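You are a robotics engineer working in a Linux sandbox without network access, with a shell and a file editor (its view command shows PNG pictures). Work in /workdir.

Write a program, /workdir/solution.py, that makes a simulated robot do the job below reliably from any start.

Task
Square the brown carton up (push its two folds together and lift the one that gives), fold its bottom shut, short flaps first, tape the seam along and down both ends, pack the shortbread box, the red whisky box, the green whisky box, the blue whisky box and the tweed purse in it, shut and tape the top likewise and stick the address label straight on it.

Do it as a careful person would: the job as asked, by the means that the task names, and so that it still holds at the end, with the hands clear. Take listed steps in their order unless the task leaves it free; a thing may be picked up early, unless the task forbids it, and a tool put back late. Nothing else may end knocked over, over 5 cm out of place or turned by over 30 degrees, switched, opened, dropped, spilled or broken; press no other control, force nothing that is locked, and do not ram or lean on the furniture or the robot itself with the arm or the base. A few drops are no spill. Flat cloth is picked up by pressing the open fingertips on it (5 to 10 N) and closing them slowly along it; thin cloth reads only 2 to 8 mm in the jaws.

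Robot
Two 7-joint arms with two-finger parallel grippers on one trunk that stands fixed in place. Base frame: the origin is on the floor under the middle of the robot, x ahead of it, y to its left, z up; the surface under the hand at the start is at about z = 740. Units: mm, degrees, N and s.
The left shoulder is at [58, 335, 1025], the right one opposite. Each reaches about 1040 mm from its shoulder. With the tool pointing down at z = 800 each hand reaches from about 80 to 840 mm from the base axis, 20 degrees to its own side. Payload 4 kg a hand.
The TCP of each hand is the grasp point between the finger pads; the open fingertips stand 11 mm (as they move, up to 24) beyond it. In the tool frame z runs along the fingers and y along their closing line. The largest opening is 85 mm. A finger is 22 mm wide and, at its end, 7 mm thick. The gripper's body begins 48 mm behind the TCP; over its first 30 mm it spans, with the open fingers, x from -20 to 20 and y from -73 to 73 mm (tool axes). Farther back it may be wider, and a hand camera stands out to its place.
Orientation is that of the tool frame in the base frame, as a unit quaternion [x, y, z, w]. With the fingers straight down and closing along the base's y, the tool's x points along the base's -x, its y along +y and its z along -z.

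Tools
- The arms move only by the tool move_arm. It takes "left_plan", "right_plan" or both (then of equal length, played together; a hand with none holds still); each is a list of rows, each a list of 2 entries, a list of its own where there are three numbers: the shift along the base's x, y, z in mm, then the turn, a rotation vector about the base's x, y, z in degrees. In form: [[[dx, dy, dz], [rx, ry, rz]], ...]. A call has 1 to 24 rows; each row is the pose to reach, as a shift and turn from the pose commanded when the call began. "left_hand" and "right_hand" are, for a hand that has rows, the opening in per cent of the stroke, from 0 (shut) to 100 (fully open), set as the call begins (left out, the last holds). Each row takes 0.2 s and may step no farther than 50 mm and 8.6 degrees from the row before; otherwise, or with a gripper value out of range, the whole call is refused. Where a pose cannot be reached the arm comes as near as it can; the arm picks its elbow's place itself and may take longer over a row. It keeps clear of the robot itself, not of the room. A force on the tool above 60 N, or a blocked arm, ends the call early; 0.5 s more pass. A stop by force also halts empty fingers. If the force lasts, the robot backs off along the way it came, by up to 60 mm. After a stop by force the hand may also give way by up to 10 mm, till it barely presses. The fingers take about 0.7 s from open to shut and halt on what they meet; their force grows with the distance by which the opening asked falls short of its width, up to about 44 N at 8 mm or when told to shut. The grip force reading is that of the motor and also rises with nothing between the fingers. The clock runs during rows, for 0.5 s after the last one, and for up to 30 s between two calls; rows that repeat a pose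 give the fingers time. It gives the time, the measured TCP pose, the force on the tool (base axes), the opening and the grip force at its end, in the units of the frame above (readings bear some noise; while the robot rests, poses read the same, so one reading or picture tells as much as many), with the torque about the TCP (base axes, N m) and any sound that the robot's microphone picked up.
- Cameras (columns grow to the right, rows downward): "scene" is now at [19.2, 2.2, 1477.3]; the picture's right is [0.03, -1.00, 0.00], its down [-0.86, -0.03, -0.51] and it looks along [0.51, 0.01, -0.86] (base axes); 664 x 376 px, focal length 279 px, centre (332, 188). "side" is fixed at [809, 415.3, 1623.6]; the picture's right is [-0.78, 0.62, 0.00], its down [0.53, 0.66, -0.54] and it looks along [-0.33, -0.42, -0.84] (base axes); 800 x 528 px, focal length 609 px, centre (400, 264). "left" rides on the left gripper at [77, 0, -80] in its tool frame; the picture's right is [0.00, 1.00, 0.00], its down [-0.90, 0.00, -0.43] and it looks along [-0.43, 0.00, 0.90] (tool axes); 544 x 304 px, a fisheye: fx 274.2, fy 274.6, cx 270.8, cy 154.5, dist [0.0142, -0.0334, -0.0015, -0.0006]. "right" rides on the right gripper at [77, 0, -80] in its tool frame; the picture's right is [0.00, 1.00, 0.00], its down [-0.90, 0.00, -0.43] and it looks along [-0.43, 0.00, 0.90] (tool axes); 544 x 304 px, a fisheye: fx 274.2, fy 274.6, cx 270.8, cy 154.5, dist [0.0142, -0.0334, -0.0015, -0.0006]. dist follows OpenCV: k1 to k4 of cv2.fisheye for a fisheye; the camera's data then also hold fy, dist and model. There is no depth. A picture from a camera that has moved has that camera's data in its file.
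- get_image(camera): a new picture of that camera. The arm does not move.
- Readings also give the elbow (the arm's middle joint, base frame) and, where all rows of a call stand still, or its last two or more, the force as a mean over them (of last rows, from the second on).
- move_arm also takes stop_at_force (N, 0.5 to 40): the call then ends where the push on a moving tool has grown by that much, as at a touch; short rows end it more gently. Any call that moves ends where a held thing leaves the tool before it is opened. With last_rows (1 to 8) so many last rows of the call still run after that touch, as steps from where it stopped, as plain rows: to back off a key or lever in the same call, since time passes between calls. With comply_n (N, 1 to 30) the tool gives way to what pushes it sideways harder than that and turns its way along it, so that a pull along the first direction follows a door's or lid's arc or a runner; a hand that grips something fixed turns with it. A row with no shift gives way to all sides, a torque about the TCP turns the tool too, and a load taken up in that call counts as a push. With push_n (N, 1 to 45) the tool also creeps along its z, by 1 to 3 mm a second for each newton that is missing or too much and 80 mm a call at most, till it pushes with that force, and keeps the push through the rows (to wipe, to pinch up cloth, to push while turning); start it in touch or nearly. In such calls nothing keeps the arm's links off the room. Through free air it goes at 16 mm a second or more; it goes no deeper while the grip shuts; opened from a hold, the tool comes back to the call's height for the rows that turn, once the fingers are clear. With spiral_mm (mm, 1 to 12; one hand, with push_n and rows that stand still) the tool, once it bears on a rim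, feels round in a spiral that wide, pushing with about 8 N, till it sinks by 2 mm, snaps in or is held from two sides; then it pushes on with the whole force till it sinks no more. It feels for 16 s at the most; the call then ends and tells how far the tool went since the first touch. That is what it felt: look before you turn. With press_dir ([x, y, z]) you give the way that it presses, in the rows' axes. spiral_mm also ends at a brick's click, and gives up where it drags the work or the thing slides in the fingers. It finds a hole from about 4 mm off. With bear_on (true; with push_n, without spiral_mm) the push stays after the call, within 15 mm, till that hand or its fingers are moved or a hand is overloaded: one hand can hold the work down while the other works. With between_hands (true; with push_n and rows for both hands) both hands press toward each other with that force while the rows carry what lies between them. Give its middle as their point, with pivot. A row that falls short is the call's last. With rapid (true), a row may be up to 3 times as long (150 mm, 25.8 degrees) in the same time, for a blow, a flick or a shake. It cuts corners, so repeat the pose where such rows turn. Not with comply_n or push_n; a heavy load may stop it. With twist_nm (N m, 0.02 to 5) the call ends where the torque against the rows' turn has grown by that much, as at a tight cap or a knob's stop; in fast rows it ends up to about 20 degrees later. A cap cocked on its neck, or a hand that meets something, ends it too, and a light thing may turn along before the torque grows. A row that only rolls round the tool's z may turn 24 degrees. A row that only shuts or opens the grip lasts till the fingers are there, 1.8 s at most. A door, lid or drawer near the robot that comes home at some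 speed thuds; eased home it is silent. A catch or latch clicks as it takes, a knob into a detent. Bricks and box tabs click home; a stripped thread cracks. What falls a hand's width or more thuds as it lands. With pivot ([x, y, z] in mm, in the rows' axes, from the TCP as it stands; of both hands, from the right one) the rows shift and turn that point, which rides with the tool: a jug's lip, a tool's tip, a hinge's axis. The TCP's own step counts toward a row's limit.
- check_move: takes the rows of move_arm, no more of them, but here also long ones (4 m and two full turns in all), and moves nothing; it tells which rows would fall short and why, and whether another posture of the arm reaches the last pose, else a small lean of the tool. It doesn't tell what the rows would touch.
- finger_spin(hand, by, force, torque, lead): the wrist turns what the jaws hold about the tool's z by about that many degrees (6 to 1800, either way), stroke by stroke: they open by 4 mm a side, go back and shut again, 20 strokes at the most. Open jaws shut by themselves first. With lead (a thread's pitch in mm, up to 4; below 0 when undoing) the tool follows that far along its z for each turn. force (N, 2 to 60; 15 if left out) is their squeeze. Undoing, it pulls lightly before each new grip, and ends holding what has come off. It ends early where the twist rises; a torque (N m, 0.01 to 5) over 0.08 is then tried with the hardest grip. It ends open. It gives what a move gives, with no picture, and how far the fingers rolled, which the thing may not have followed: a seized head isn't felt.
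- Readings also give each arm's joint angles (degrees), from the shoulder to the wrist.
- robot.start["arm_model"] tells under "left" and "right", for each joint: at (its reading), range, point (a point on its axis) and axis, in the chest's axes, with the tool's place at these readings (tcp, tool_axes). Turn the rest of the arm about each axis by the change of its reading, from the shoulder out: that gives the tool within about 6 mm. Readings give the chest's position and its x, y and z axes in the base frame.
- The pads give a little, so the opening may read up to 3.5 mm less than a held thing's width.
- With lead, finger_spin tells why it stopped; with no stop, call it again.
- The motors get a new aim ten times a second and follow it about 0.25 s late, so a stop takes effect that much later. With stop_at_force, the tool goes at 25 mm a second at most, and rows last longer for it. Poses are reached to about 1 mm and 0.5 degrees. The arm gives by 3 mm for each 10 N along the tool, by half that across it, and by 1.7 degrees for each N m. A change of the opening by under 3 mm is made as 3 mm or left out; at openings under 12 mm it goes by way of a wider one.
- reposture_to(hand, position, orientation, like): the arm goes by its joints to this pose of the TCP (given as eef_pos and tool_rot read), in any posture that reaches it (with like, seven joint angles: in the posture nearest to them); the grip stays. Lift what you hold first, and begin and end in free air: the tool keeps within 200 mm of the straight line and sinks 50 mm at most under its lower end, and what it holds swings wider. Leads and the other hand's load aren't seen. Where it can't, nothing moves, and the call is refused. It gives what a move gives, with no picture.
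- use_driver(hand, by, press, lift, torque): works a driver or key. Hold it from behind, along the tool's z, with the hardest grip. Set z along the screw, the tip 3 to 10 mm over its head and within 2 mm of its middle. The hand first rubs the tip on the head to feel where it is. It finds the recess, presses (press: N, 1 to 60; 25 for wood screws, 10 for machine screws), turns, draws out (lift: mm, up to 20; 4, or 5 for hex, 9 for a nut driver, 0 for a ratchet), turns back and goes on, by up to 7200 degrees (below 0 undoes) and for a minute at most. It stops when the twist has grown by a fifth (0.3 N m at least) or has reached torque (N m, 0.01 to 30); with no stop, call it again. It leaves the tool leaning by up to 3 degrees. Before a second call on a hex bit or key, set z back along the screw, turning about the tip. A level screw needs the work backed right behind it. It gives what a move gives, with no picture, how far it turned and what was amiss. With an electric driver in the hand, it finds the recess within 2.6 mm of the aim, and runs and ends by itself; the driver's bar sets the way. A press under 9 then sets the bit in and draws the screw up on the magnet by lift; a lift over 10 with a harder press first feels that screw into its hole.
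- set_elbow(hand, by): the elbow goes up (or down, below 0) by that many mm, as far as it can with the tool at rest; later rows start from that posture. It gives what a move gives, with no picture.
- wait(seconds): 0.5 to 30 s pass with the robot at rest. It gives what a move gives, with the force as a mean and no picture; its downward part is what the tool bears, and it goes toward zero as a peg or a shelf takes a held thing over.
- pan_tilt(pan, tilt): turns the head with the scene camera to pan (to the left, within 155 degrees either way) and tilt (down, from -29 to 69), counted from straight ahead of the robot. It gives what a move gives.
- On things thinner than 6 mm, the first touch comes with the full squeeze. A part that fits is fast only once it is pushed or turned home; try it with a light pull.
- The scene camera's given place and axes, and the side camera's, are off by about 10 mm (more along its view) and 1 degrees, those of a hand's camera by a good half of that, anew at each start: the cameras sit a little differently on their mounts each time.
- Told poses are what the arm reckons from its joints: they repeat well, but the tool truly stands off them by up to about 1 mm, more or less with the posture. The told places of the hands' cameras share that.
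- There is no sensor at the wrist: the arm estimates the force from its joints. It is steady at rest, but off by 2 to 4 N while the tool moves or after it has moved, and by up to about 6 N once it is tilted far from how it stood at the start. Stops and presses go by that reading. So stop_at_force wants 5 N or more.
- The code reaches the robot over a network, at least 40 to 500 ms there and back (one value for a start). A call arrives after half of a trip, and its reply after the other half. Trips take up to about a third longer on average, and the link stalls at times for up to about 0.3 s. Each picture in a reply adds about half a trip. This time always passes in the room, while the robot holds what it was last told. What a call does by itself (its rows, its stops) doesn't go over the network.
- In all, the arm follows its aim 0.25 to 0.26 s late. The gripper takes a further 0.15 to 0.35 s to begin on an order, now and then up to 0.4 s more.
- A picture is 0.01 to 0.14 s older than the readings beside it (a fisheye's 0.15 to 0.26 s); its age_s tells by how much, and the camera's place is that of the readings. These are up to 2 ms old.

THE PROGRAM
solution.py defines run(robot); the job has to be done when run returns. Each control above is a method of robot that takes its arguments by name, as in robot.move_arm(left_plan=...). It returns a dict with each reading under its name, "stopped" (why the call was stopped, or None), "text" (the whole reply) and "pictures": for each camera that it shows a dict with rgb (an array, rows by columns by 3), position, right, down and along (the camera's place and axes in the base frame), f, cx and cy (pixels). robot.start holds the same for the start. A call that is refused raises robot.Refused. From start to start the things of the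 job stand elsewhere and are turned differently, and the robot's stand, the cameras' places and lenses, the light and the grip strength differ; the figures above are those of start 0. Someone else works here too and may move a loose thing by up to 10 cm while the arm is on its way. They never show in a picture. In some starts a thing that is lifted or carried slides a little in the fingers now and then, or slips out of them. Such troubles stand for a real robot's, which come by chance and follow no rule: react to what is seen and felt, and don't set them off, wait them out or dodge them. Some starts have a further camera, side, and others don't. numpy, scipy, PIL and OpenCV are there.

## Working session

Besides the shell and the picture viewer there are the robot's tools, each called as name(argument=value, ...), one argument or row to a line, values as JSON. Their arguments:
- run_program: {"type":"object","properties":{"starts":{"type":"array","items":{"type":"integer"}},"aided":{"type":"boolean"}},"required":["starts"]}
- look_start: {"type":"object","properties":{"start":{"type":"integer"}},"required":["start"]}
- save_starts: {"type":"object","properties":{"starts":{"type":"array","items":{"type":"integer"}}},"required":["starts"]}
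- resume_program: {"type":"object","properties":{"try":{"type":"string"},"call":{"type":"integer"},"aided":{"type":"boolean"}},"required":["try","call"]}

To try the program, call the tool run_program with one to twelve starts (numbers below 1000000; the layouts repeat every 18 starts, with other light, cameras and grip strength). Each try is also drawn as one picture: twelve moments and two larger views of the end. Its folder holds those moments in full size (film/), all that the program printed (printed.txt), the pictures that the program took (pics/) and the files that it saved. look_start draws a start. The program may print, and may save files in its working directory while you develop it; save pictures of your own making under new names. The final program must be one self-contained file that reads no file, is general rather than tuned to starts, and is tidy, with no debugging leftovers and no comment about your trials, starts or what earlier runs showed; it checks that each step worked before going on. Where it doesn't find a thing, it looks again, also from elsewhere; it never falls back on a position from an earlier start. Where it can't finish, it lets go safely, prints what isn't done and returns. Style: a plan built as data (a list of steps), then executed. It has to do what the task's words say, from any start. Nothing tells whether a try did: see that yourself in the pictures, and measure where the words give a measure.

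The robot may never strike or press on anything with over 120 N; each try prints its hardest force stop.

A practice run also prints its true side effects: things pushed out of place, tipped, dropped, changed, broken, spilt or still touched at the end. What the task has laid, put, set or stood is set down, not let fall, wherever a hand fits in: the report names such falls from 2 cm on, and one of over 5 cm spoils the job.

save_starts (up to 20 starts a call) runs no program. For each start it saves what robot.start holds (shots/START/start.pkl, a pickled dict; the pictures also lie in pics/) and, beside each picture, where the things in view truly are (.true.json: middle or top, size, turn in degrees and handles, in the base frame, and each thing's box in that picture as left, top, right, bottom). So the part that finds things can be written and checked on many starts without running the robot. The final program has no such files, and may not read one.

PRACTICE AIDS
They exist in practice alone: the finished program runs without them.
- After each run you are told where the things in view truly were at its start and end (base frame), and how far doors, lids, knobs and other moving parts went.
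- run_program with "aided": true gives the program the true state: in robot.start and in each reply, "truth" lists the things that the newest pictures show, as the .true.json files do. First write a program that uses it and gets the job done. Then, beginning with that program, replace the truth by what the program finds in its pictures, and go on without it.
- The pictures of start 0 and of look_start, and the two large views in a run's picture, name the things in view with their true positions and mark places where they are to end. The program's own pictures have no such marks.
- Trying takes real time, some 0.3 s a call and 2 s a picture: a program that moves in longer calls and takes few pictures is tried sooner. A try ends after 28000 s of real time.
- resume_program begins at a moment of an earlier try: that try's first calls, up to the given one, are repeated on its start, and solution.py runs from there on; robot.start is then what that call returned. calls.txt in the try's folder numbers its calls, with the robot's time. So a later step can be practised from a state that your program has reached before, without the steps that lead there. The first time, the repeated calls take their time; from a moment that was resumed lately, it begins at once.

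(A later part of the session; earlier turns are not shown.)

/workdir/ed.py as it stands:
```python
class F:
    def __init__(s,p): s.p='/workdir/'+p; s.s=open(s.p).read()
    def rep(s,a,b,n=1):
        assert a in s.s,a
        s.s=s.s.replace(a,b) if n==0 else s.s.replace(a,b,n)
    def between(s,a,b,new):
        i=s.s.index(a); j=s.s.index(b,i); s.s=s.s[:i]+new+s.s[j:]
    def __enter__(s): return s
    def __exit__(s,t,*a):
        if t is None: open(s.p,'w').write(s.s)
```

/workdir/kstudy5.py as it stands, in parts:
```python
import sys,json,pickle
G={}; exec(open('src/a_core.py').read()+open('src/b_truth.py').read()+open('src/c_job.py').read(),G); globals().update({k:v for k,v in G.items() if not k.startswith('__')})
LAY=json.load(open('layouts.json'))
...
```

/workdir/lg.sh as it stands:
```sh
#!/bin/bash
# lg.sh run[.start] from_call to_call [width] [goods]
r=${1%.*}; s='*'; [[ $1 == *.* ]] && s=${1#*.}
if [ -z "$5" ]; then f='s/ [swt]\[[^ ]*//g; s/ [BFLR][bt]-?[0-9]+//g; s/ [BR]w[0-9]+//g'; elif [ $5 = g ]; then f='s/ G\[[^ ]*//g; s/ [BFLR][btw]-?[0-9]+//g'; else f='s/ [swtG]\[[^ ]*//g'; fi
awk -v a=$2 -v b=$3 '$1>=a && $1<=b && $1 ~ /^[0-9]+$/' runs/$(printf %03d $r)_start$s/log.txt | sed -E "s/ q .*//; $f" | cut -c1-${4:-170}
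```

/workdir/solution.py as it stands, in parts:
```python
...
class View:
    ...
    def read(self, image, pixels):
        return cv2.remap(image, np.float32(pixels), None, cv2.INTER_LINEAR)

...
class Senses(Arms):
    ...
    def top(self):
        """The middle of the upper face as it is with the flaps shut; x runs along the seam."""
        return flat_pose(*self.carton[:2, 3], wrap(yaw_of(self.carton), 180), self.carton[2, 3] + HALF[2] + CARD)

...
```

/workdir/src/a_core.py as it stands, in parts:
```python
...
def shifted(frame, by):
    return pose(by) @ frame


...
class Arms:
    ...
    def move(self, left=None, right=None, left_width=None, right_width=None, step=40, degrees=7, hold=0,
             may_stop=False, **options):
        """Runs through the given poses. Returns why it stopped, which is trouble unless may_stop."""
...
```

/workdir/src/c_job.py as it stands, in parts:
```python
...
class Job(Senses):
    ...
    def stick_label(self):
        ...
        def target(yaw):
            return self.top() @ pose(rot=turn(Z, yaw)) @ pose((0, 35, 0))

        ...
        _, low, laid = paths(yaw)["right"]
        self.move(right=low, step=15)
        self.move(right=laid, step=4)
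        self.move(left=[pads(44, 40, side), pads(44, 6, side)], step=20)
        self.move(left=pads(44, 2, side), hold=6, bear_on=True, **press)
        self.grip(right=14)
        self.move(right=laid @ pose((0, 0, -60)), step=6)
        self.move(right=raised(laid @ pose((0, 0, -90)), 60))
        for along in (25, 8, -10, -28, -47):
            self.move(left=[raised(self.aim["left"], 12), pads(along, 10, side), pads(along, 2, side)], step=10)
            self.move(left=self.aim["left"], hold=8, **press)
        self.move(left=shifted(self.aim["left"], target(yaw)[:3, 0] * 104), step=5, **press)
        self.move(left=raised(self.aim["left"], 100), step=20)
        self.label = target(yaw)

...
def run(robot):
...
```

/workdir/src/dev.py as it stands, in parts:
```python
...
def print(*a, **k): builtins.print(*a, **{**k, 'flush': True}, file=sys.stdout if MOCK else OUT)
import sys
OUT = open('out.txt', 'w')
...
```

run_program(
  starts=[0,1,2,4,6,9],
  aided=true,
)

```text
start 0: the program crashed; ended at 0 s after 0 calls; force stops 0; side effects: none; picture: runs/060_start0/film.png
truly, at the start (base frame, mm): brown carton middle [483.0, -17.0, 742.0], turned -86.0 degrees; shortbread box middle [566.0, 215.0, 758.0], turned -105.0 degrees; brown carton inside top [439.0, -21.0, 818.0], turned -86.0 degrees; whisky box middle [333.0, 197.0, 758.0], turned 94.0 degrees; whisky box middle [403.0, 183.0, 758.0], turned -85.0 degrees; whisky box middle [678.0, 57.0, 758.0], turned -149.0 degrees; tweed purse middle [722.0, 212.0, 752.0], turned 54.0 degrees; address label middle [710.0, -386.0, 815.0], turned -101.0 degrees; brown carton back bottom flap middle [406.0, -173.0, 751.0], turned to 0.0 degrees (shut 90.0, open 0.0); brown carton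 back wall middle [495.0, -167.0, 751.0], turned to 178.0 degrees (shut 90.0, open 0.0); blue connector middle [495.0, 341.0, 748.0], turned 176.0 degrees; red connector middle [445.0, 344.0, 748.0], turned 176.0 degrees; white connector middle [395.0, 347.0, 748.0], turned 176.0 degrees; brown carton back top flap middle [583.0, -160.0, 751.0], turned to 0.0 degrees (shut 90.0, open 0.0); yellow connector middle [348.0, 350.0, 748.0], turned 176.0 degrees; red tape gun middle [486.0, -361.0, 769.0], turned -9.0 degrees
truly, at the end (base frame, mm): brown carton middle [483.0, -17.0, 742.0], turned -86.0 degrees; shortbread box middle [566.0, 215.0, 758.0], turned -105.0 degrees; brown carton inside top [439.0, -21.0, 818.0], turned -86.0 degrees; whisky box middle [333.0, 197.0, 758.0], turned 94.0 degrees; whisky box middle [403.0, 183.0, 758.0], turned -85.0 degrees; whisky box middle [678.0, 57.0, 758.0], turned -149.0 degrees; tweed purse middle [722.0, 212.0, 752.0], turned 54.0 degrees; address label middle [710.0, -386.0, 815.0], turned -101.0 degrees; brown carton back bottom flap middle [406.0, -173.0, 751.0], turned to 0.0 degrees (shut 90.0, open 0.0); brown carton back wall middle [495.0, -167.0, 751.0], turned to 178.0 degrees (shut 90.0, open 0.0); blue connector middle [495.0, 341.0, 748.0], turned 176.0 degrees; red connector middle [445.0, 344.0, 748.0], turned 176.0 degrees; white connector middle [395.0, 347.0, 748.0], turned 176.0 degrees; brown carton back top flap middle [583.0, -160.0, 751.0], turned to 0.0 degrees (shut 90.0, open 0.0); yellow connector middle [348.0, 350.0, 748.0], turned 176.0 degrees; red tape gun middle [486.0, -361.0, 769.0], turned -9.0 degrees
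truly, parts that move: brown carton back bottom flap turns from 90 (shut) to 0 (open) degrees: 0 at the start, 0 to 0 on the way, 0 at the end; brown carton back wall turns from 90 (shut) to 0 (open) degrees: 178 at the start, 178 to 178 on the way, 178 at the end; brown carton back top flap turns from 90 (shut) to 0 (open) degrees: 0 at the start, 0 to 0 on the way, 0 at the end
Traceback (most recent call last):
  File "solution.py", line 1801, in run
    print(f'\n== {name} from call {job.robot.n} t={job.state["time"]:.1f}'); LOG.write(f'== {name} {job.robot.n}\n')
    ~~~~~^^^^^^^^^^^^^^^^^^^^^^^^^^^^^^^^^^^^^^^^^^^^^^^^^^^^^^^^^^^^^^^^^^
  File "solution.py", line 1651, in print
    def print(*a, **k): builtins.print(*a, **{**k, 'flush': True}, file=sys.stdout if MOCK else OUT)
                                                                                      ^^^^
NameError: name 'MOCK' is not defined

start 1: the program crashed; ended at 0 s after 0 calls; force stops 0; side effects: none; picture: runs/060_start1/film.png
truly, at the start (base frame, mm): brown carton middle [442.0, 50.0, 742.0], turned -95.0 degrees; shortbread box middle [674.0, 105.0, 758.0], turned 13.0 degrees; brown carton inside top [397.0, 54.0, 818.0], turned -95.0 degrees; whisky box middle [348.0, 270.0, 758.0], turned -96.0 degrees; whisky box middle [417.0, 263.0, 758.0], turned -94.0 degrees; whisky box middle [487.0, 257.0, 758.0], turned -97.0 degrees; tweed purse middle [627.0, 5.0, 752.0], turned -96.0 degrees; address label middle [657.0, -332.0, 815.0], turned -95.0 degrees; brown carton back top flap middle [516.0, -108.0, 751.0], turned to 0.0 degrees (shut 90.0, open 0.0); brown carton back wall middle [428.0, -99.0, 751.0], turned to 178.0 degrees (shut 90.0, open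 0.0); brown carton right wall middle [424.0, -134.0, 744.0], turned to 2.0 degrees (shut 90.0, open 0.0); blue connector middle [496.0, 396.0, 748.0], turned 175.0 degrees; red connector middle [446.0, 400.0, 748.0], turned 175.0 degrees; red tape gun middle [438.0, -291.0, 769.0], turned -5.0 degrees; brown carton front top flap middle [530.0, 42.0, 742.0], turned to 0.0 degrees (shut 90.0, open 0.0); brown carton left top flap middle [529.0, 77.0, 748.0], turned to 0.0 degrees (shut 90.0, open 0.0)
truly, at the end (base frame, mm): brown carton middle [442.0, 50.0, 742.0], turned -95.0 degrees; shortbread box middle [674.0, 105.0, 758.0], turned 13.0 degrees; brown carton inside top [397.0, 54.0, 818.0], turned -95.0 degrees; whisky box middle [348.0, 270.0, 758.0], turned -96.0 degrees; whisky box middle [417.0, 263.0, 758.0], turned -94.0 degrees; whisky box middle [487.0, 257.0, 758.0], turned -97.0 degrees; tweed purse middle [627.0, 5.0, 752.0], turned -96.0 degrees; address label middle [657.0, -332.0, 815.0], turned -95.0 degrees; brown carton back top flap middle [516.0, -108.0, 751.0], turned to 0.0 degrees (shut 90.0, open 0.0); brown carton back wall middle [428.0, -99.0, 751.0], turned to 178.0 degrees (shut 90.0, open 0.0); brown carton right wall middle [424.0, -134.0, 744.0], turned to 2.0 degrees (shut 90.0, open 0.0); blue connector middle [496.0, 396.0, 748.0], turned 175.0 degrees; red connector middle [446.0, 400.0, 748.0], turned 175.0 degrees; red tape gun middle [438.0, -291.0, 769.0], turned -5.0 degrees; brown carton front top flap middle [530.0, 42.0, 742.0], turned to 0.0 degrees (shut 90.0, open 0.0); brown carton left top flap middle [529.0, 77.0, 748.0], turned to 0.0 degrees (shut 90.0, open 0.0)
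truly, parts that move: brown carton back top flap turns from 90 (shut) to 0 (open) degrees: 0 at the start, 0 to 0 on the way, 0 at the end; brown carton back wall turns from 90 (shut) to 0 (open) degrees: 178 at the start, 178 to 178 on the way, 178 at the end; brown carton right wall turns from 90 (shut) to 0 (open) degrees: 2 at the start, 2 to 2 on the way, 2 at the end; brown carton front top flap turns from 90 (shut) to 0 (open) degrees: 0 at the start, 0 to 0 on the way, 0 at the end; brown carton left top flap turns from 90 (shut) to 0 (open) degrees: 0 at the start, 0 to 0 on the way, 0 at the end
Traceback (most recent call last):
  File "solution.py", line 1801, in run
    print(f'\n== {name} from call {job.robot.n} t={job.state["time"]:.1f}'); LOG.write(f'== {name} {job.robot.n}\n')
    ~~~~~^^^^^^^^^^^^^^^^^^^^^^^^^^^^^^^^^^^^^^^^^^^^^^^^^^^^^^^^^^^^^^^^^^
  File "solution.py", line 1651, in print
    def print(*a, **k): builtins.print(*a, **{**k, 'flush': True}, file=sys.stdout if MOCK else OUT)
                                                                                      ^^^^
NameError: name 'MOCK' is not defined

start 2: the program crashed; ended at 0 s after 0 calls; force stops 0; side effects: none; picture: runs/060_start2/film.png
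truly, at the start (base frame, mm): brown carton middle [503.0, 200.0, 742.0], turned -87.0 degrees; shortbread box middle [741.0, 212.0, 758.0], turned 91.0 degrees; brown carton inside top [458.0, 198.0, 818.0], turned -87.0 degrees; whisky box middle [379.0, 404.0, 758.0], turned -88.0 degrees; whisky box middle [448.0, 408.0, 758.0], turned -86.0 degrees; whisky box middle [706.0, 312.0, 758.0], turned 17.0 degrees; tweed purse middle [761.0, 431.0, 752.0], turned -17.0 degrees; address label middle [770.0, -147.0, 815.0], turned -87.0 degrees; red connector middle [457.0, 547.0, 748.0], turned -177.0 degrees; white connector middle [407.0, 545.0, 748.0], turned -177.0 degrees; blue connector middle [507.0, 550.0, 748.0], turned -177.0 degrees; brown carton back bottom flap middle [421.0, 46.0, 751.0], turned to 0.0 degrees (shut 90.0, open 0.0); yellow connector middle [359.0, 543.0, 748.0], turned -177.0 degrees; brown carton right bottom flap middle [427.0, 11.0, 744.0], turned to -0.0 degrees (shut 90.0, open 0.0); brown carton back wall middle [510.0, 51.0, 751.0], turned to 178.0 degrees (shut 90.0, open 0.0); brown carton right wall middle [512.0, 15.0, 744.0], turned to 2.0 degrees (shut 90.0, open 0.0)
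truly, at the end (base frame, mm): brown carton middle [503.0, 200.0, 742.0], turned -87.0 degrees; shortbread box middle [741.0, 212.0, 758.0], turned 91.0 degrees; brown carton inside top [458.0, 198.0, 818.0], turned -87.0 degrees; whisky box middle [379.0, 404.0, 758.0], turned -88.0 degrees; whisky box middle [448.0, 408.0, 758.0], turned -86.0 degrees; whisky box middle [706.0, 312.0, 758.0], turned 17.0 degrees; tweed purse middle [761.0, 431.0, 752.0], turned -17.0 degrees; address label middle [770.0, -147.0, 815.0], turned -87.0 degrees; red connector middle [457.0, 547.0, 748.0], turned -177.0 degrees; white connector middle [407.0, 545.0, 748.0], turned -177.0 degrees; blue connector middle [507.0, 550.0, 748.0], turned -177.0 degrees; brown carton back bottom flap middle [421.0, 46.0, 751.0], turned to 0.0 degrees (shut 90.0, open 0.0); yellow connector middle [359.0, 543.0, 748.0], turned -177.0 degrees; brown carton right bottom flap middle [427.0, 11.0, 744.0], turned to -0.0 degrees (shut 90.0, open 0.0); brown carton back wall middle [510.0, 51.0, 751.0], turned to 178.0 degrees (shut 90.0, open 0.0); brown carton right wall middle [512.0, 15.0, 744.0], turned to 2.0 degrees (shut 90.0, open 0.0)
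truly, parts that move: brown carton back bottom flap turns from 90 (shut) to 0 (open) degrees: 0 at the start, 0 to 0 on the way, 0 at the end; brown carton right bottom flap turns from 90 (shut) to 0 (open) degrees: -0 at the start, -0 to -0 on the way, -0 at the end; brown carton back wall turns from 90 (shut) to 0 (open) degrees: 178 at the start, 178 to 178 on the way, 178 at the end; brown carton right wall turns from 90 (shut) to 0 (open) degrees: 2 at the start, 2 to 2 on the way, 2 at the end
Traceback (most recent call last):
  File "solution.py", line 1801, in run
    print(f'\n== {name} from call {job.robot.n} t={job.state["time"]:.1f}'); LOG.write(f'== {name} {job.robot.n}\n')
    ~~~~~^^^^^^^^^^^^^^^^^^^^^^^^^^^^^^^^^^^^^^^^^^^^^^^^^^^^^^^^^^^^^^^^^^
  File "solution.py", line 1651, in print
    def print(*a, **k): builtins.print(*a, **{**k, 'flush': True}, file=sys.stdout if MOCK else OUT)
                                                                                      ^^^^
NameError: name 'MOCK' is not defined

start 4: the program crashed; ended at 0 s after 0 calls; force stops 0; side effects: none; picture: runs/060_start4/film.png
truly, at the start (base frame, mm): brown carton middle [480.0, 131.0, 742.0], turned 4.0 degrees; shortbread box middle [680.0, 500.0, 758.0], turned -70.0 degrees; brown carton inside top [483.0, 87.0, 818.0], turned 4.0 degrees; whisky box middle [317.0, 423.0, 758.0], turned -78.0 degrees; whisky box middle [405.0, 397.0, 758.0], turned -74.0 degrees; whisky box middle [504.0, 387.0, 758.0], turned -80.0 degrees; tweed purse middle [592.0, 363.0, 752.0], turned -105.0 degrees; address label middle [765.0, -155.0, 815.0], turned -64.0 degrees; brown carton left bottom flap middle [450.0, 44.0, 748.0], turned to 0.0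 degrees (shut 90.0, open 0.0); blue connector middle [454.0, 547.0, 748.0], turned -176.0 degrees; brown carton left wall middle [445.0, 129.0, 748.0], turned to 2.0 degrees (shut 90.0, open 0.0); red connector middle [404.0, 544.0, 748.0], turned -176.0 degrees; brown carton front bottom flap middle [485.0, 43.0, 742.0], turned to 0.0 degrees (shut 90.0, open 0.0); white connector middle [354.0, 540.0, 748.0], turned -176.0 degrees; brown carton left top flap middle [439.0, 214.0, 748.0], turned to 0.0 degrees (shut 90.0, open 0.0); yellow connector middle [307.0, 537.0, 748.0], turned -176.0 degrees
truly, at the end (base frame, mm): brown carton middle [480.0, 131.0, 742.0], turned 4.0 degrees; shortbread box middle [680.0, 500.0, 758.0], turned -70.0 degrees; brown carton inside top [483.0, 87.0, 818.0], turned 4.0 degrees; whisky box middle [317.0, 423.0, 758.0], turned -78.0 degrees; whisky box middle [405.0, 397.0, 758.0], turned -74.0 degrees; whisky box middle [504.0, 387.0, 758.0], turned -80.0 degrees; tweed purse middle [592.0, 363.0, 752.0], turned -105.0 degrees; address label middle [765.0, -155.0, 815.0], turned -64.0 degrees; brown carton left bottom flap middle [450.0, 44.0, 748.0], turned to 0.0 degrees (shut 90.0, open 0.0); blue connector middle [454.0, 547.0, 748.0], turned -176.0 degrees; brown carton left wall middle [445.0, 129.0, 748.0], turned to 2.0 degrees (shut 90.0, open 0.0); red connector middle [404.0, 544.0, 748.0], turned -176.0 degrees; brown carton front bottom flap middle [485.0, 43.0, 742.0], turned to 0.0 degrees (shut 90.0, open 0.0); white connector middle [354.0, 540.0, 748.0], turned -176.0 degrees; brown carton left top flap middle [439.0, 214.0, 748.0], turned to 0.0 degrees (shut 90.0, open 0.0); yellow connector middle [307.0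, 537.0, 748.0], turned -176.0 degrees
truly, parts that move: brown carton left bottom flap turns from 90 (shut) to 0 (open) degrees: 0 at the start, 0 to 0 on the way, 0 at the end; brown carton left wall turns from 90 (shut) to 0 (open) degrees: 2 at the start, 2 to 2 on the way, 2 at the end; brown carton front bottom flap turns from 90 (shut) to 0 (open) degrees: 0 at the start, 0 to 0 on the way, 0 at the end; brown carton left top flap turns from 90 (shut) to 0 (open) degrees: 0 at the start, 0 to 0 on the way, 0 at the end
Traceback (most recent call last):
  File "solution.py", line 1801, in run
    print(f'\n== {name} from call {job.robot.n} t={job.state["time"]:.1f}'); LOG.write(f'== {name} {job.robot.n}\n')
    ~~~~~^^^^^^^^^^^^^^^^^^^^^^^^^^^^^^^^^^^^^^^^^^^^^^^^^^^^^^^^^^^^^^^^^^
  File "solution.py", line 1651, in print
    def print(*a, **k): builtins.print(*a, **{**k, 'flush': True}, file=sys.stdout if MOCK else OUT)
                                                                                      ^^^^
NameError: name 'MOCK' is not defined

start 6: the program crashed; ended at 0 s after 0 calls; force stops 0; side effects: none; picture: runs/060_start6/film.png
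truly, at the start (base frame, mm): brown carton middle [448.0, 8.0, 742.0], turned -90.0 degrees; shortbread box middle [636.0, 251.0, 758.0], turned 98.0 degrees; brown carton inside top [404.0, 8.0, 818.0], turned -90.0 degrees; whisky box middle [360.0, 249.0, 758.0], turned 66.0 degrees; whisky box middle [452.0, 199.0, 758.0], turned -78.0 degrees; whisky box middle [534.0, 253.0, 758.0], turned -87.0 degrees; tweed purse middle [789.0, 277.0, 752.0], turned 38.0 degrees; address label middle [749.0, -342.0, 815.0], turned -99.0 degrees; brown carton back bottom flap middle [359.0, -142.0, 751.0], turned to 0.0 degrees (shut 90.0, open 0.0); brown carton front bottom flap middle [359.0, 8.0, 742.0], turned to 0.0 degrees (shut 90.0, open 0.0); brown carton left bottom flap middle [363.0, 43.0, 748.0], turned to 0.0 degrees (shut 90.0, open 0.0); brown carton back wall middle [447.0, -142.0, 751.0], turned to 178.0 degrees (shut 90.0, open 0.0); red connector middle [469.0, 361.0, 748.0], turned -180.0 degrees; white connector middle [419.0, 361.0, 748.0], turned -180.0 degrees; brown carton left wall middle [448.0, 43.0, 748.0], turned to 2.0 degrees (shut 90.0, open 0.0); blue connector middle [519.0, 361.0, 748.0], turned -180.0 degrees
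truly, at the end (base frame, mm): brown carton middle [448.0, 8.0, 742.0], turned -90.0 degrees; shortbread box middle [636.0, 251.0, 758.0], turned 98.0 degrees; brown carton inside top [404.0, 8.0, 818.0], turned -90.0 degrees; whisky box middle [360.0, 249.0, 758.0], turned 66.0 degrees; whisky box middle [452.0, 199.0, 758.0], turned -78.0 degrees; whisky box middle [534.0, 253.0, 758.0], turned -87.0 degrees; tweed purse middle [789.0, 277.0, 752.0], turned 38.0 degrees; address label middle [749.0, -342.0, 815.0], turned -99.0 degrees; brown carton back bottom flap middle [359.0, -142.0, 751.0], turned to 0.0 degrees (shut 90.0, open 0.0); brown carton front bottom flap middle [359.0, 8.0, 742.0], turned to 0.0 degrees (shut 90.0, open 0.0); brown carton left bottom flap middle [363.0, 43.0, 748.0], turned to 0.0 degrees (shut 90.0, open 0.0); brown carton back wall middle [447.0, -142.0, 751.0], turned to 178.0 degrees (shut 90.0, open 0.0); red connector middle [469.0, 361.0, 748.0], turned -180.0 degrees; white connector middle [419.0, 361.0, 748.0], turned -180.0 degrees; brown carton left wall middle [448.0, 43.0, 748.0], turned to 2.0 degrees (shut 90.0, open 0.0); blue connector middle [519.0, 361.0, 748.0], turned -180.0 degrees
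truly, parts that move: brown carton back bottom flap turns from 90 (shut) to 0 (open) degrees: 0 at the start, 0 to 0 on the way, 0 at the end; brown carton front bottom flap turns from 90 (shut) to 0 (open) degrees: 0 at the start, 0 to 0 on the way, 0 at the end; brown carton left bottom flap turns from 90 (shut) to 0 (open) degrees: 0 at the start, 0 to 0 on the way, 0 at the end; brown carton back wall turns from 90 (shut) to 0 (open) degrees: 178 at the start, 178 to 178 on the way, 178 at the end; brown carton left wall turns from 90 (shut) to 0 (open) degrees: 2 at the start, 2 to 2 on the way, 2 at the end
Traceback (most recent call last):
  File "solution.py", line 1801, in run
    print(f'\n== {name} from call {job.robot.n} t={job.state["time"]:.1f}'); LOG.write(f'== {name} {job.robot.n}\n')
    ~~~~~^^^^^^^^^^^^^^^^^^^^^^^^^^^^^^^^^^^^^^^^^^^^^^^^^^^^^^^^^^^^^^^^^^
  File "solution.py", line 1651, in print
    def print(*a, **k): builtins.print(*a, **{**k, 'flush': True}, file=sys.stdout if MOCK else OUT)
                                                                                      ^^^^
NameError: name 'MOCK' is not defined

start 9: the program crashed; ended at 0 s after 0 calls; force stops 0; side effects: none; picture: runs/060_start9/film.png
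truly, at the start (base frame, mm): brown carton middle [559.0, 115.0, 742.0], turned -94.0 degrees; shortbread box middle [816.0, 100.0, 758.0], turned -112.0 degrees; brown carton inside top [515.0, 118.0, 818.0], turned -94.0 degrees; whisky box middle [459.0, 332.0, 758.0], turned -94.0 degrees; whisky box middle [529.0, 328.0, 758.0], turned -92.0 degrees; whisky box middle [668.0, 284.0, 758.0], turned 28.0 degrees; tweed purse middle [803.0, 240.0, 752.0], turned 94.0 degrees; address label middle [786.0, -260.0, 815.0], turned -94.0 degrees; white connector middle [503.0, 469.0, 748.0], turned 176.0 degrees; red connector middle [553.0, 465.0, 748.0], turned 176.0 degrees; yellow connector middle [455.0, 472.0, 748.0], turned 176.0 degrees; blue connector middle [603.0, 462.0, 748.0], turned 176.0 degrees; brown carton back bottom flap middle [461.0, -29.0, 751.0], turned to 0.0 degrees (shut 90.0, open 0.0); brown carton right bottom flap middle [463.0, -64.0, 744.0], turned to -0.0 degrees (shut 90.0, open 0.0); brown carton left bottom flap middle [477.0, 156.0, 748.0], turned to 0.0 degrees (shut 90.0, open 0.0); brown carton left wall middle [561.0, 150.0, 748.0], turned to 2.0 degrees (shut 90.0, open 0.0)
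truly, at the end (base frame, mm): brown carton middle [559.0, 115.0, 742.0], turned -94.0 degrees; shortbread box middle [816.0, 100.0, 758.0], turned -112.0 degrees; brown carton inside top [515.0, 118.0, 818.0], turned -94.0 degrees; whisky box middle [459.0, 332.0, 758.0], turned -94.0 degrees; whisky box middle [529.0, 328.0, 758.0], turned -92.0 degrees; whisky box middle [668.0, 284.0, 758.0], turned 28.0 degrees; tweed purse middle [803.0, 240.0, 752.0], turned 94.0 degrees; address label middle [786.0, -260.0, 815.0], turned -94.0 degrees; white connector middle [503.0, 469.0, 748.0], turned 176.0 degrees; red connector middle [553.0, 465.0, 748.0], turned 176.0 degrees; yellow connector middle [455.0, 472.0, 748.0], turned 176.0 degrees; blue connector middle [603.0, 462.0, 748.0], turned 176.0 degrees; brown carton back bottom flap middle [461.0, -29.0, 751.0], turned to 0.0 degrees (shut 90.0, open 0.0); brown carton right bottom flap middle [463.0, -64.0, 744.0], turned to -0.0 degrees (shut 90.0, open 0.0); brown carton left bottom flap middle [477.0, 156.0, 748.0], turned to 0.0 degrees (shut 90.0, open 0.0); brown carton left wall middle [561.0, 150.0, 748.0], turned to 2.0 degrees (shut 90.0, open 0.0)
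truly, parts that move: brown carton back bottom flap turns from 90 (shut) to 0 (open) degrees: 0 at the start, 0 to 0 on the way, 0 at the end; brown carton right bottom flap turns from 90 (shut) to 0 (open) degrees: -0 at the start, -0 to -0 on the way, -0 at the end; brown carton left bottom flap turns from 90 (shut) to 0 (open) degrees: 0 at the start, 0 to 0 on the way, 0 at the end; brown carton left wall turns from 90 (shut) to 0 (open) degrees: 2 at the start, 2 to 2 on the way, 2 at the end
Traceback (most recent call last):
  File "solution.py", line 1801, in run
    print(f'\n== {name} from call {job.robot.n} t={job.state["time"]:.1f}'); LOG.write(f'== {name} {job.robot.n}\n')
    ~~~~~^^^^^^^^^^^^^^^^^^^^^^^^^^^^^^^^^^^^^^^^^^^^^^^^^^^^^^^^^^^^^^^^^^
  File "solution.py", line 1651, in print
    def print(*a, **k): builtins.print(*a, **{**k, 'flush': True}, file=sys.stdout if MOCK else OUT)
                                                                                      ^^^^
NameError: name 'MOCK' is not defined
```

```bash
cd /workdir && sed -i 's/^import sys$/import sys\nMOCK = False/' src/dev.py && rm -rf runs/060_* && python mk.py && (python -m pyflakes solution.py 2>/dev/null | head) ; cat > undef.py <<'E'
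# lists global names that solution.py uses but never defines, and unused top-level names
import ast,builtins,sys,symtable,re
p=sys.argv[1] if len(sys.argv)>1 else '/workdir/solution.py'
src=open(p).read(); top=symtable.symtable(src,p,'exec')
defined={s.get_name() for s in top.get_symbols() if s.is_assigned() or s.is_imported()}|set(dir(builtins))
def walk(t):
    for s in t.get_symbols():
        if s.is_global() and s.is_referenced() and s.get_name() not in defined: print('undefined',s.get_name(),t.get_name())
    for c in t.get_children(): walk(c)
walk(top)
for n in sorted((defined-set(dir(builtins)))|set(re.findall(r'def (\w+)',src))):
    if len(re.findall(rf'\b{n}\b',src))<2: print('unused',n)
E
python undef.py | grep -v LOG
```

```text
undefined self top
unused __getattr__
unused _easiest
unused optimize
unused os
```

run_program(
  starts=[0],
  aided=true,
)

```text
start 0: the program ran to its end; ended at 1159 s after 651 calls; force stops 0; side effects: none; picture: runs/061_start0/film.png
truly, at the start (base frame, mm): brown carton middle [483.0, -17.0, 742.0], turned -86.0 degrees; shortbread box middle [566.0, 215.0, 758.0], turned -105.0 degrees; brown carton inside top [439.0, -21.0, 818.0], turned -86.0 degrees; whisky box middle [333.0, 197.0, 758.0], turned 94.0 degrees; whisky box middle [403.0, 183.0, 758.0], turned -85.0 degrees; whisky box middle [678.0, 57.0, 758.0], turned -149.0 degrees; tweed purse middle [722.0, 212.0, 752.0], turned 54.0 degrees; address label middle [710.0, -386.0, 815.0], turned -101.0 degrees; brown carton back bottom flap middle [406.0, -173.0, 751.0], turned to 0.0 degrees (shut 90.0, open 0.0); brown carton back wall middle [495.0, -167.0, 751.0], turned to 178.0 degrees (shut 90.0, open 0.0); blue connector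 middle [495.0, 341.0, 748.0], turned 176.0 degrees; red connector middle [445.0, 344.0, 748.0], turned 176.0 degrees; white connector middle [395.0, 347.0, 748.0], turned 176.0 degrees; brown carton back top flap middle [583.0, -160.0, 751.0], turned to 0.0 degrees (shut 90.0, open 0.0); yellow connector middle [348.0, 350.0, 748.0], turned 176.0 degrees; red tape gun middle [486.0, -361.0, 769.0], turned -9.0 degrees
truly, at the end (base frame, mm): brown carton middle [535.0, 236.0, 792.0], turned -49.0 degrees; shortbread box middle [424.0, 242.0, 765.0], turned 41.0 degrees; brown carton inside top [477.0, 185.0, 748.0], turned -49.0 degrees; whisky box middle [469.0, 194.0, 761.0], turned 41.0 degrees; whisky box middle [507.0, 151.0, 765.0], turned -139.0 degrees; whisky box middle [455.0, 209.0, 799.0], turned 41.0 degrees; tweed purse middle [498.0, 157.0, 795.0], turned -139.0 degrees; address label middle [450.0, 160.0, 845.0], turned 41.0 degrees; brown carton left top flap middle [430.0, 240.0, 839.0], turned to 89.9 degrees (shut 90.0, open 0.0); oak stave middle [458.0, -487.0, 815.0], turned -4.0 degrees; oak stave middle [455.0, -524.0, 815.0], turned -4.0 degrees; brown carton left wall middle [404.0, 268.0, 792.0], turned to 88.4 degrees (shut 90.0, open 0.0); oak stave middle [453.0, -561.0, 815.0], turned -4.0 degrees; yellow connector middle [348.0, 350.0, 748.0], turned 176.0 degrees; oak stave middle [522.0, -491.0, 815.0], turned -4.0 degrees; white connector middle [395.0, 347.0, 748.0], turned 176.0 degrees
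truly, parts that move: brown carton back bottom flap turns from 90 (shut) to 0 (open) degrees: 0 at the start, 0 to 90.3 on the way, 90 at the end; brown carton back wall turns from 90 (shut) to 0 (open) degrees: 178 at the start, 46.1 to 178 on the way, 91.6 at the end; brown carton back top flap turns from 90 (shut) to 0 (open) degrees: 0 at the start, -56.4 to 90.3 on the way, 90.2 at the end; brown carton front bottom flap turns from 90 (shut) to 0 (open) degrees: 0 at the start, 0 to 90.3 on the way, 90 at the end; brown carton left bottom flap turns from 90 (shut) to 0 (open) degrees: 0 at the start, 0 to 142.6 on the way, 89.7 at the end; brown carton left wall turns from 90 (shut) to 0 (open) degrees: 2 at the start, 2 to 96.4 on the way, 88.4 at the end; brown carton front top flap turns from 90 (shut) to 0 (open) degrees: 0 at the start, -57.5 to 90.3 on the way, 90.2 at the end; brown carton left top flap turns from 90 (shut) to 0 (open) degrees: 0 at the start, 0 to 97.7 on the way, 89.9 at the end
```

```bash
cd /workdir; cat > o.sh <<'E'
#!/bin/bash
# o.sh run[.start]: compact out.txt
r=${1%.*}; s='*'; [[ $1 == *.* ]] && s=${1#*.}
for d in runs/$(printf %03d $r)_start$s; do echo "### $d"; python - $d/out.txt <<'P'
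import sys,re
t=open(sys.argv[1]).read()
t=re.sub(r'== (\w+) from call (\d+) t=\S+',r'|\1@\2',t)
t=re.sub(r'(wall [^\n]*\n)+',lambda m:'wall '+' '.join(l.split(' [')[0][5:].replace('.0 ',':',1).replace(' ','/') for l in m.group(0).strip().split('\n') if float(l.split()[2])>5.5 or abs(float(l.split()[1]))<114 or float(l.split()[3])>.6)+'\n',t)
t=re.sub(r'\s+',' ',t).replace('[ ','[').replace('. ',' ').replace('.]',']')
print(t)
P
done
E
chmod +x o.sh; ./o.sh 61
```

```text
### runs/061_start0
 |survey@0 |square@36 |bottomup@83 |short1@101 flaps [77 97] |lengthwise@122 place (175, 55, 12) 2 |long1@161 flaps [62 96] |tape1@178 held gun [-0.1 -0.3 -1.3] 65 [0.5 0.9 0.6] wall 119:6.4/0.0 -119:5.6/0.0 [-124.1 -47.2] [-4.3 -3 -0.3] 22.0 tape [18 11 16 20 20 18 21 22 7] |onside@252 |upright@271 |spread@289 flaps [83 91] |pack1@308 grip 12.3 54.4 shortbread 65 |pack2@338 grip 14.2 35.6 red 70 |pack3@368 grip 16.5 35.6 green 47 |pack4@397 grip 16.9 35.6 blue 98 |pack5@426 [432 tweed purse 84% by 1,-3,-6 err 3,0,-8] grip 14.3 56.0 tweed 97 |shut2@455 flaps [37 97] |place2@482 place (175, 175, -3) 10 |tape2@500 held gun [-0.1 -0.2 -1 ] 90 [0.4 1.1 0.5] wall 113:7.8/0.0 -119:8.1/0.0 [-123.7 -48.4] [-7.3 -1.7 0.4] 22.0 tape [12 12 16 18 20 20 20 21 6] |place3@576 |label@594 |check3@640 [646 carton 90% by -34,38,-2 err -1,-1,0] [649 label 91% by -36,39,-2 err 0,0,0] label [-0.8 -36.1 0 ] 0.07848572061192272 |END@649 
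```

View /workdir/runs/061_start0/film.png

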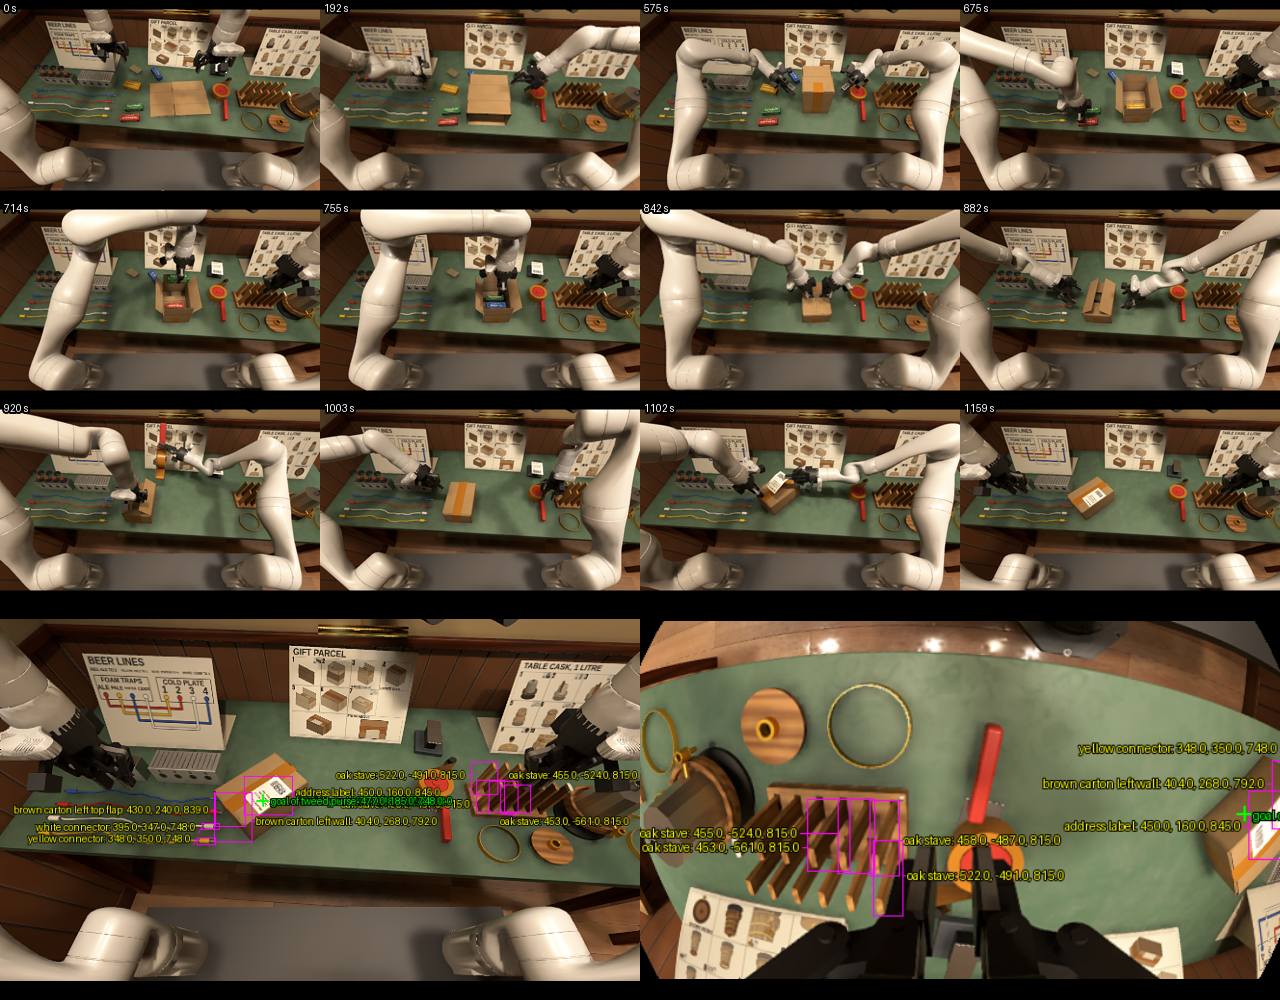

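```bash
cd /workdir && ./lg.sh 61 616 641 110 | awk '{print $1,$2,$3,$5,$6,$8}'; ls runs/061_start0/pics | tail -14 | tr '\n' ' '
```

```text
616 l403,213,962 F2,0,0 r666,77,994 F1,-1,1 C[566,201,792]y-46t90
617 l403,213,962 F2,0,0 r584,121,1111 F3,-2,2 C[566,201,792]y-46t90
618 l403,213,962 F2,0,0 r495,67,963 F1,-1,2 C[566,201,792]y-46t90
622 l403,213,962 F2,0,0 r494,67,909 F2,-1,2 C[566,201,792]y-46t90
623 l403,213,962 F2,0,0 r498,63,882 F2,-1,2 C[566,201,792]y-46t90
624 l462,152,877 F1,2,1 r498,63,882 F1,0,2 C[566,201,792]y-46t90
625 l462,151,870 F-1,2,13 r498,64,882 F0,1,1 C[566,201,792]y-46t90
626 l462,151,870 F-1,2,12 r498,63,882 F2,0,2 C[566,201,792]y-46t90
627 l462,151,870 F-1,2,12 r493,7,904 F2,-1,1 C[566,201,792]y-46t90
628 l462,151,870 F-1,2,12 r490,-21,974 F2,-1,1 C[566,201,792]y-46t90
629 l474,138,870 F0,2,4 r490,-20,974 F2,0,1 C[566,201,792]y-46t90
630 l474,138,870 F-2,4,12 r490,-20,974 F2,0,1 C[566,201,792]y-46t90
631 l486,126,870 F-1,2,3 r490,-21,974 F2,0,1 C[566,201,792]y-46t90
632 l486,126,870 F-4,3,13 r490,-20,974 F2,0,1 C[566,201,792]y-46t90
633 l498,112,870 F0,3,4 r490,-20,974 F2,0,1 C[566,201,792]y-46t90
634 l498,112,870 F-3,4,11 r490,-20,974 F2,0,1 C[566,201,792]y-46t90
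635 l511,99,870 F1,1,3 r490,-20,974 F2,0,1 C[566,201,792]y-46t90
636 l511,99,869 F-2,3,12 r490,-20,974 F3,0,0 C[566,201,792]y-46t90
637 l524,85,870 F-2,2,3 r490,-21,974 F2,0,1 C[566,201,792]y-46t90
638 l524,85,870 F-5,4,11 r490,-20,974 F2,-1,0 C[566,201,792]y-46t90
639 l457,156,870 F5,-6,14 r491,-21,974 F2,0,1 C[535,236,792]y-49t90
640 l452,160,962 F1,1,-2 r491,-20,974 F2,-1,1 C[535,236,792]y-49t90
641 l331,400,1080 F2,1,-1 r490,-21,974 F2,-1,1 C[535,236,792]y-49t90
654_right.json 654_right.png 677_scene.json 677_scene.png 678_left.json 678_left.png 679_right.json 679_right.png 680_scene.json 680_scene.png 681_left.json 681_left.png 682_right.json 682_right.png 
```

```bash
cd /workdir && python - <<'E'
from ed import F
with F('src/c_job.py') as f:
    f.rep('for along in (25, 8, -10, -28, -47):','for along in (*np.linspace(34, -50, 9), 52):')
    f.rep('''        self.move(left=shifted(self.aim["left"], target(yaw)[:3, 0] * 104), step=5, **press)\n''','')
E
cat crop.py mont.py; ls runs/061_start0/pics | grep png | tr '\n' ' ' | sed 's/.png//g' | cut -c1-1500 | tr ' ' '\n' | awk -F_ '{printf "%s%s ",$1,substr($2,1,1)}'
```

```text
import sys
from PIL import Image, ImageDraw
import numpy as np, os
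# crop.py out cols scale x0 y0 x1 y1 files...
out,cols,sc=sys.argv[1],int(sys.argv[2]),float(sys.argv[3]); box=tuple(map(int,sys.argv[4:8])); fs=sys.argv[8:]
w,h=int((box[2]-box[0])*sc),int((box[3]-box[1])*sc)
W=Image.new('RGB',(w*cols,h*((len(fs)+cols-1)//cols)))
for k,f in enumerate(fs):
    i=Image.open(f).convert('RGB').crop(box).resize((w,h),Image.LANCZOS)
    i=Image.fromarray((255*(np.array(i)/255.)**0.65).astype('uint8'))
    ImageDraw.Draw(i).text((3,3),os.path.basename(f),fill=(255,255,0)); W.paste(i,((k%cols)*w,(k//cols)*h))
W.save(out)
import sys,glob,os
from PIL import Image, ImageDraw
# mont.py out cols scale files...
out,cols,sc=sys.argv[1],int(sys.argv[2]),float(sys.argv[3]); fs=sys.argv[4:]
ims=[Image.open(f).convert('RGB') for f in fs]
w=int(max(i.width for i in ims)*sc); h=int(max(i.height for i in ims)*sc)
W=Image.new('RGB',(w*cols,h*((len(ims)+cols-1)//cols)))
for k,(f,i) in enumerate(zip(fs,ims)):
    i=i.resize((int(i.width*sc),int(i.height*sc)),Image.LANCZOS)
    ImageDraw.Draw(i).text((3,3),os.path.basename(f),fill=(255,255,0))
    W.paste(i,((k%cols)*w,(k//cols)*h))
W.save(out)
000l 000r 000s 000s 005s 007s 009s 010l 011r 014l 017l 020l 028r 031r 034r 040s 042s 044s 045l 046r 047s 048l 049r 054s 055l 056r 062s 063l 064r 073s 074l 075r 100s 101l 102r 103s 104l 105r 113s 114l 115r 124s 125l 126r 136s 137l 138r 144s 145l 146r 147s 148l 149r 158s 159l 160r 168s 169l 170r 177s 178l 179r 187s 188l 189r 196s 197l 198r 202s 203l 204r 205s 206l 207r 212s 213l 214r 218s 219l 220r 225s 226l 227r 231s 232l 233r 236s 237l 238r 271s 272l 273r 274s 275l 276r 281l 282s 283l 284r 291s 292l 293r 301s 302l 303r 309s 310l 311r 319s 320l 321r 329s 330l 331r 335s 336l 337r 338s 339l 340r 341s 342l 343r 348s 349l 350r 354s 355l 356r 358s 359l 360r 365s 366l 367r 368s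 369l 370r 371s 372l 373r 377s 378l 379r 383s 384l 385r 387s 388l 389r 395s 396l 397r 398s 399l 400 
```

```bash
cd /workdir && P=runs/061_start0/pics; ls $P | grep png | awk -F_ '$1>=598 && $1<=612' | tr '\n' ' '; f=$(ls $P/*.png | awk -F/ '{split($4,a,"_"); if (a[1]>=600 && a[1]<=612) print}' | sed -n 7p); python mont.py v/a.png 2 1 $P/281_left.png $P/60[89]_left.png $P/274_scene.png $P/680_scene.png
```

```text
598_left.png 599_right.png 600_scene.png 601_left.png 602_right.png 608_left.png 609_scene.png 610_left.png 611_right.png 
```

View /workdir/v/a.png

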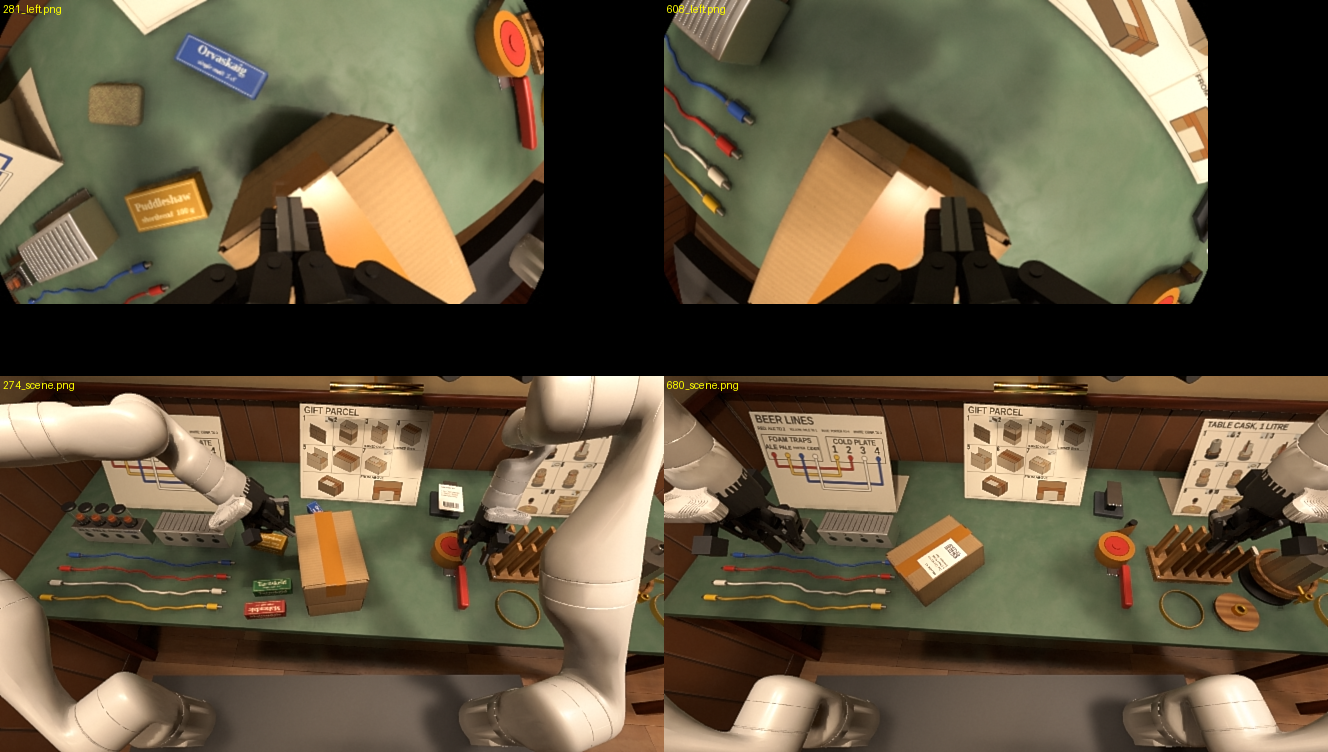

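```bash
cd /workdir && python mk.py; free -m | head -2; df -h /workdir | tail -1
```

```text
               total        used        free      shared  buff/cache   available
Mem:            3984         352        3628          13         230        3631
/dev/vda        252G  2.9G   79G   4% /
```

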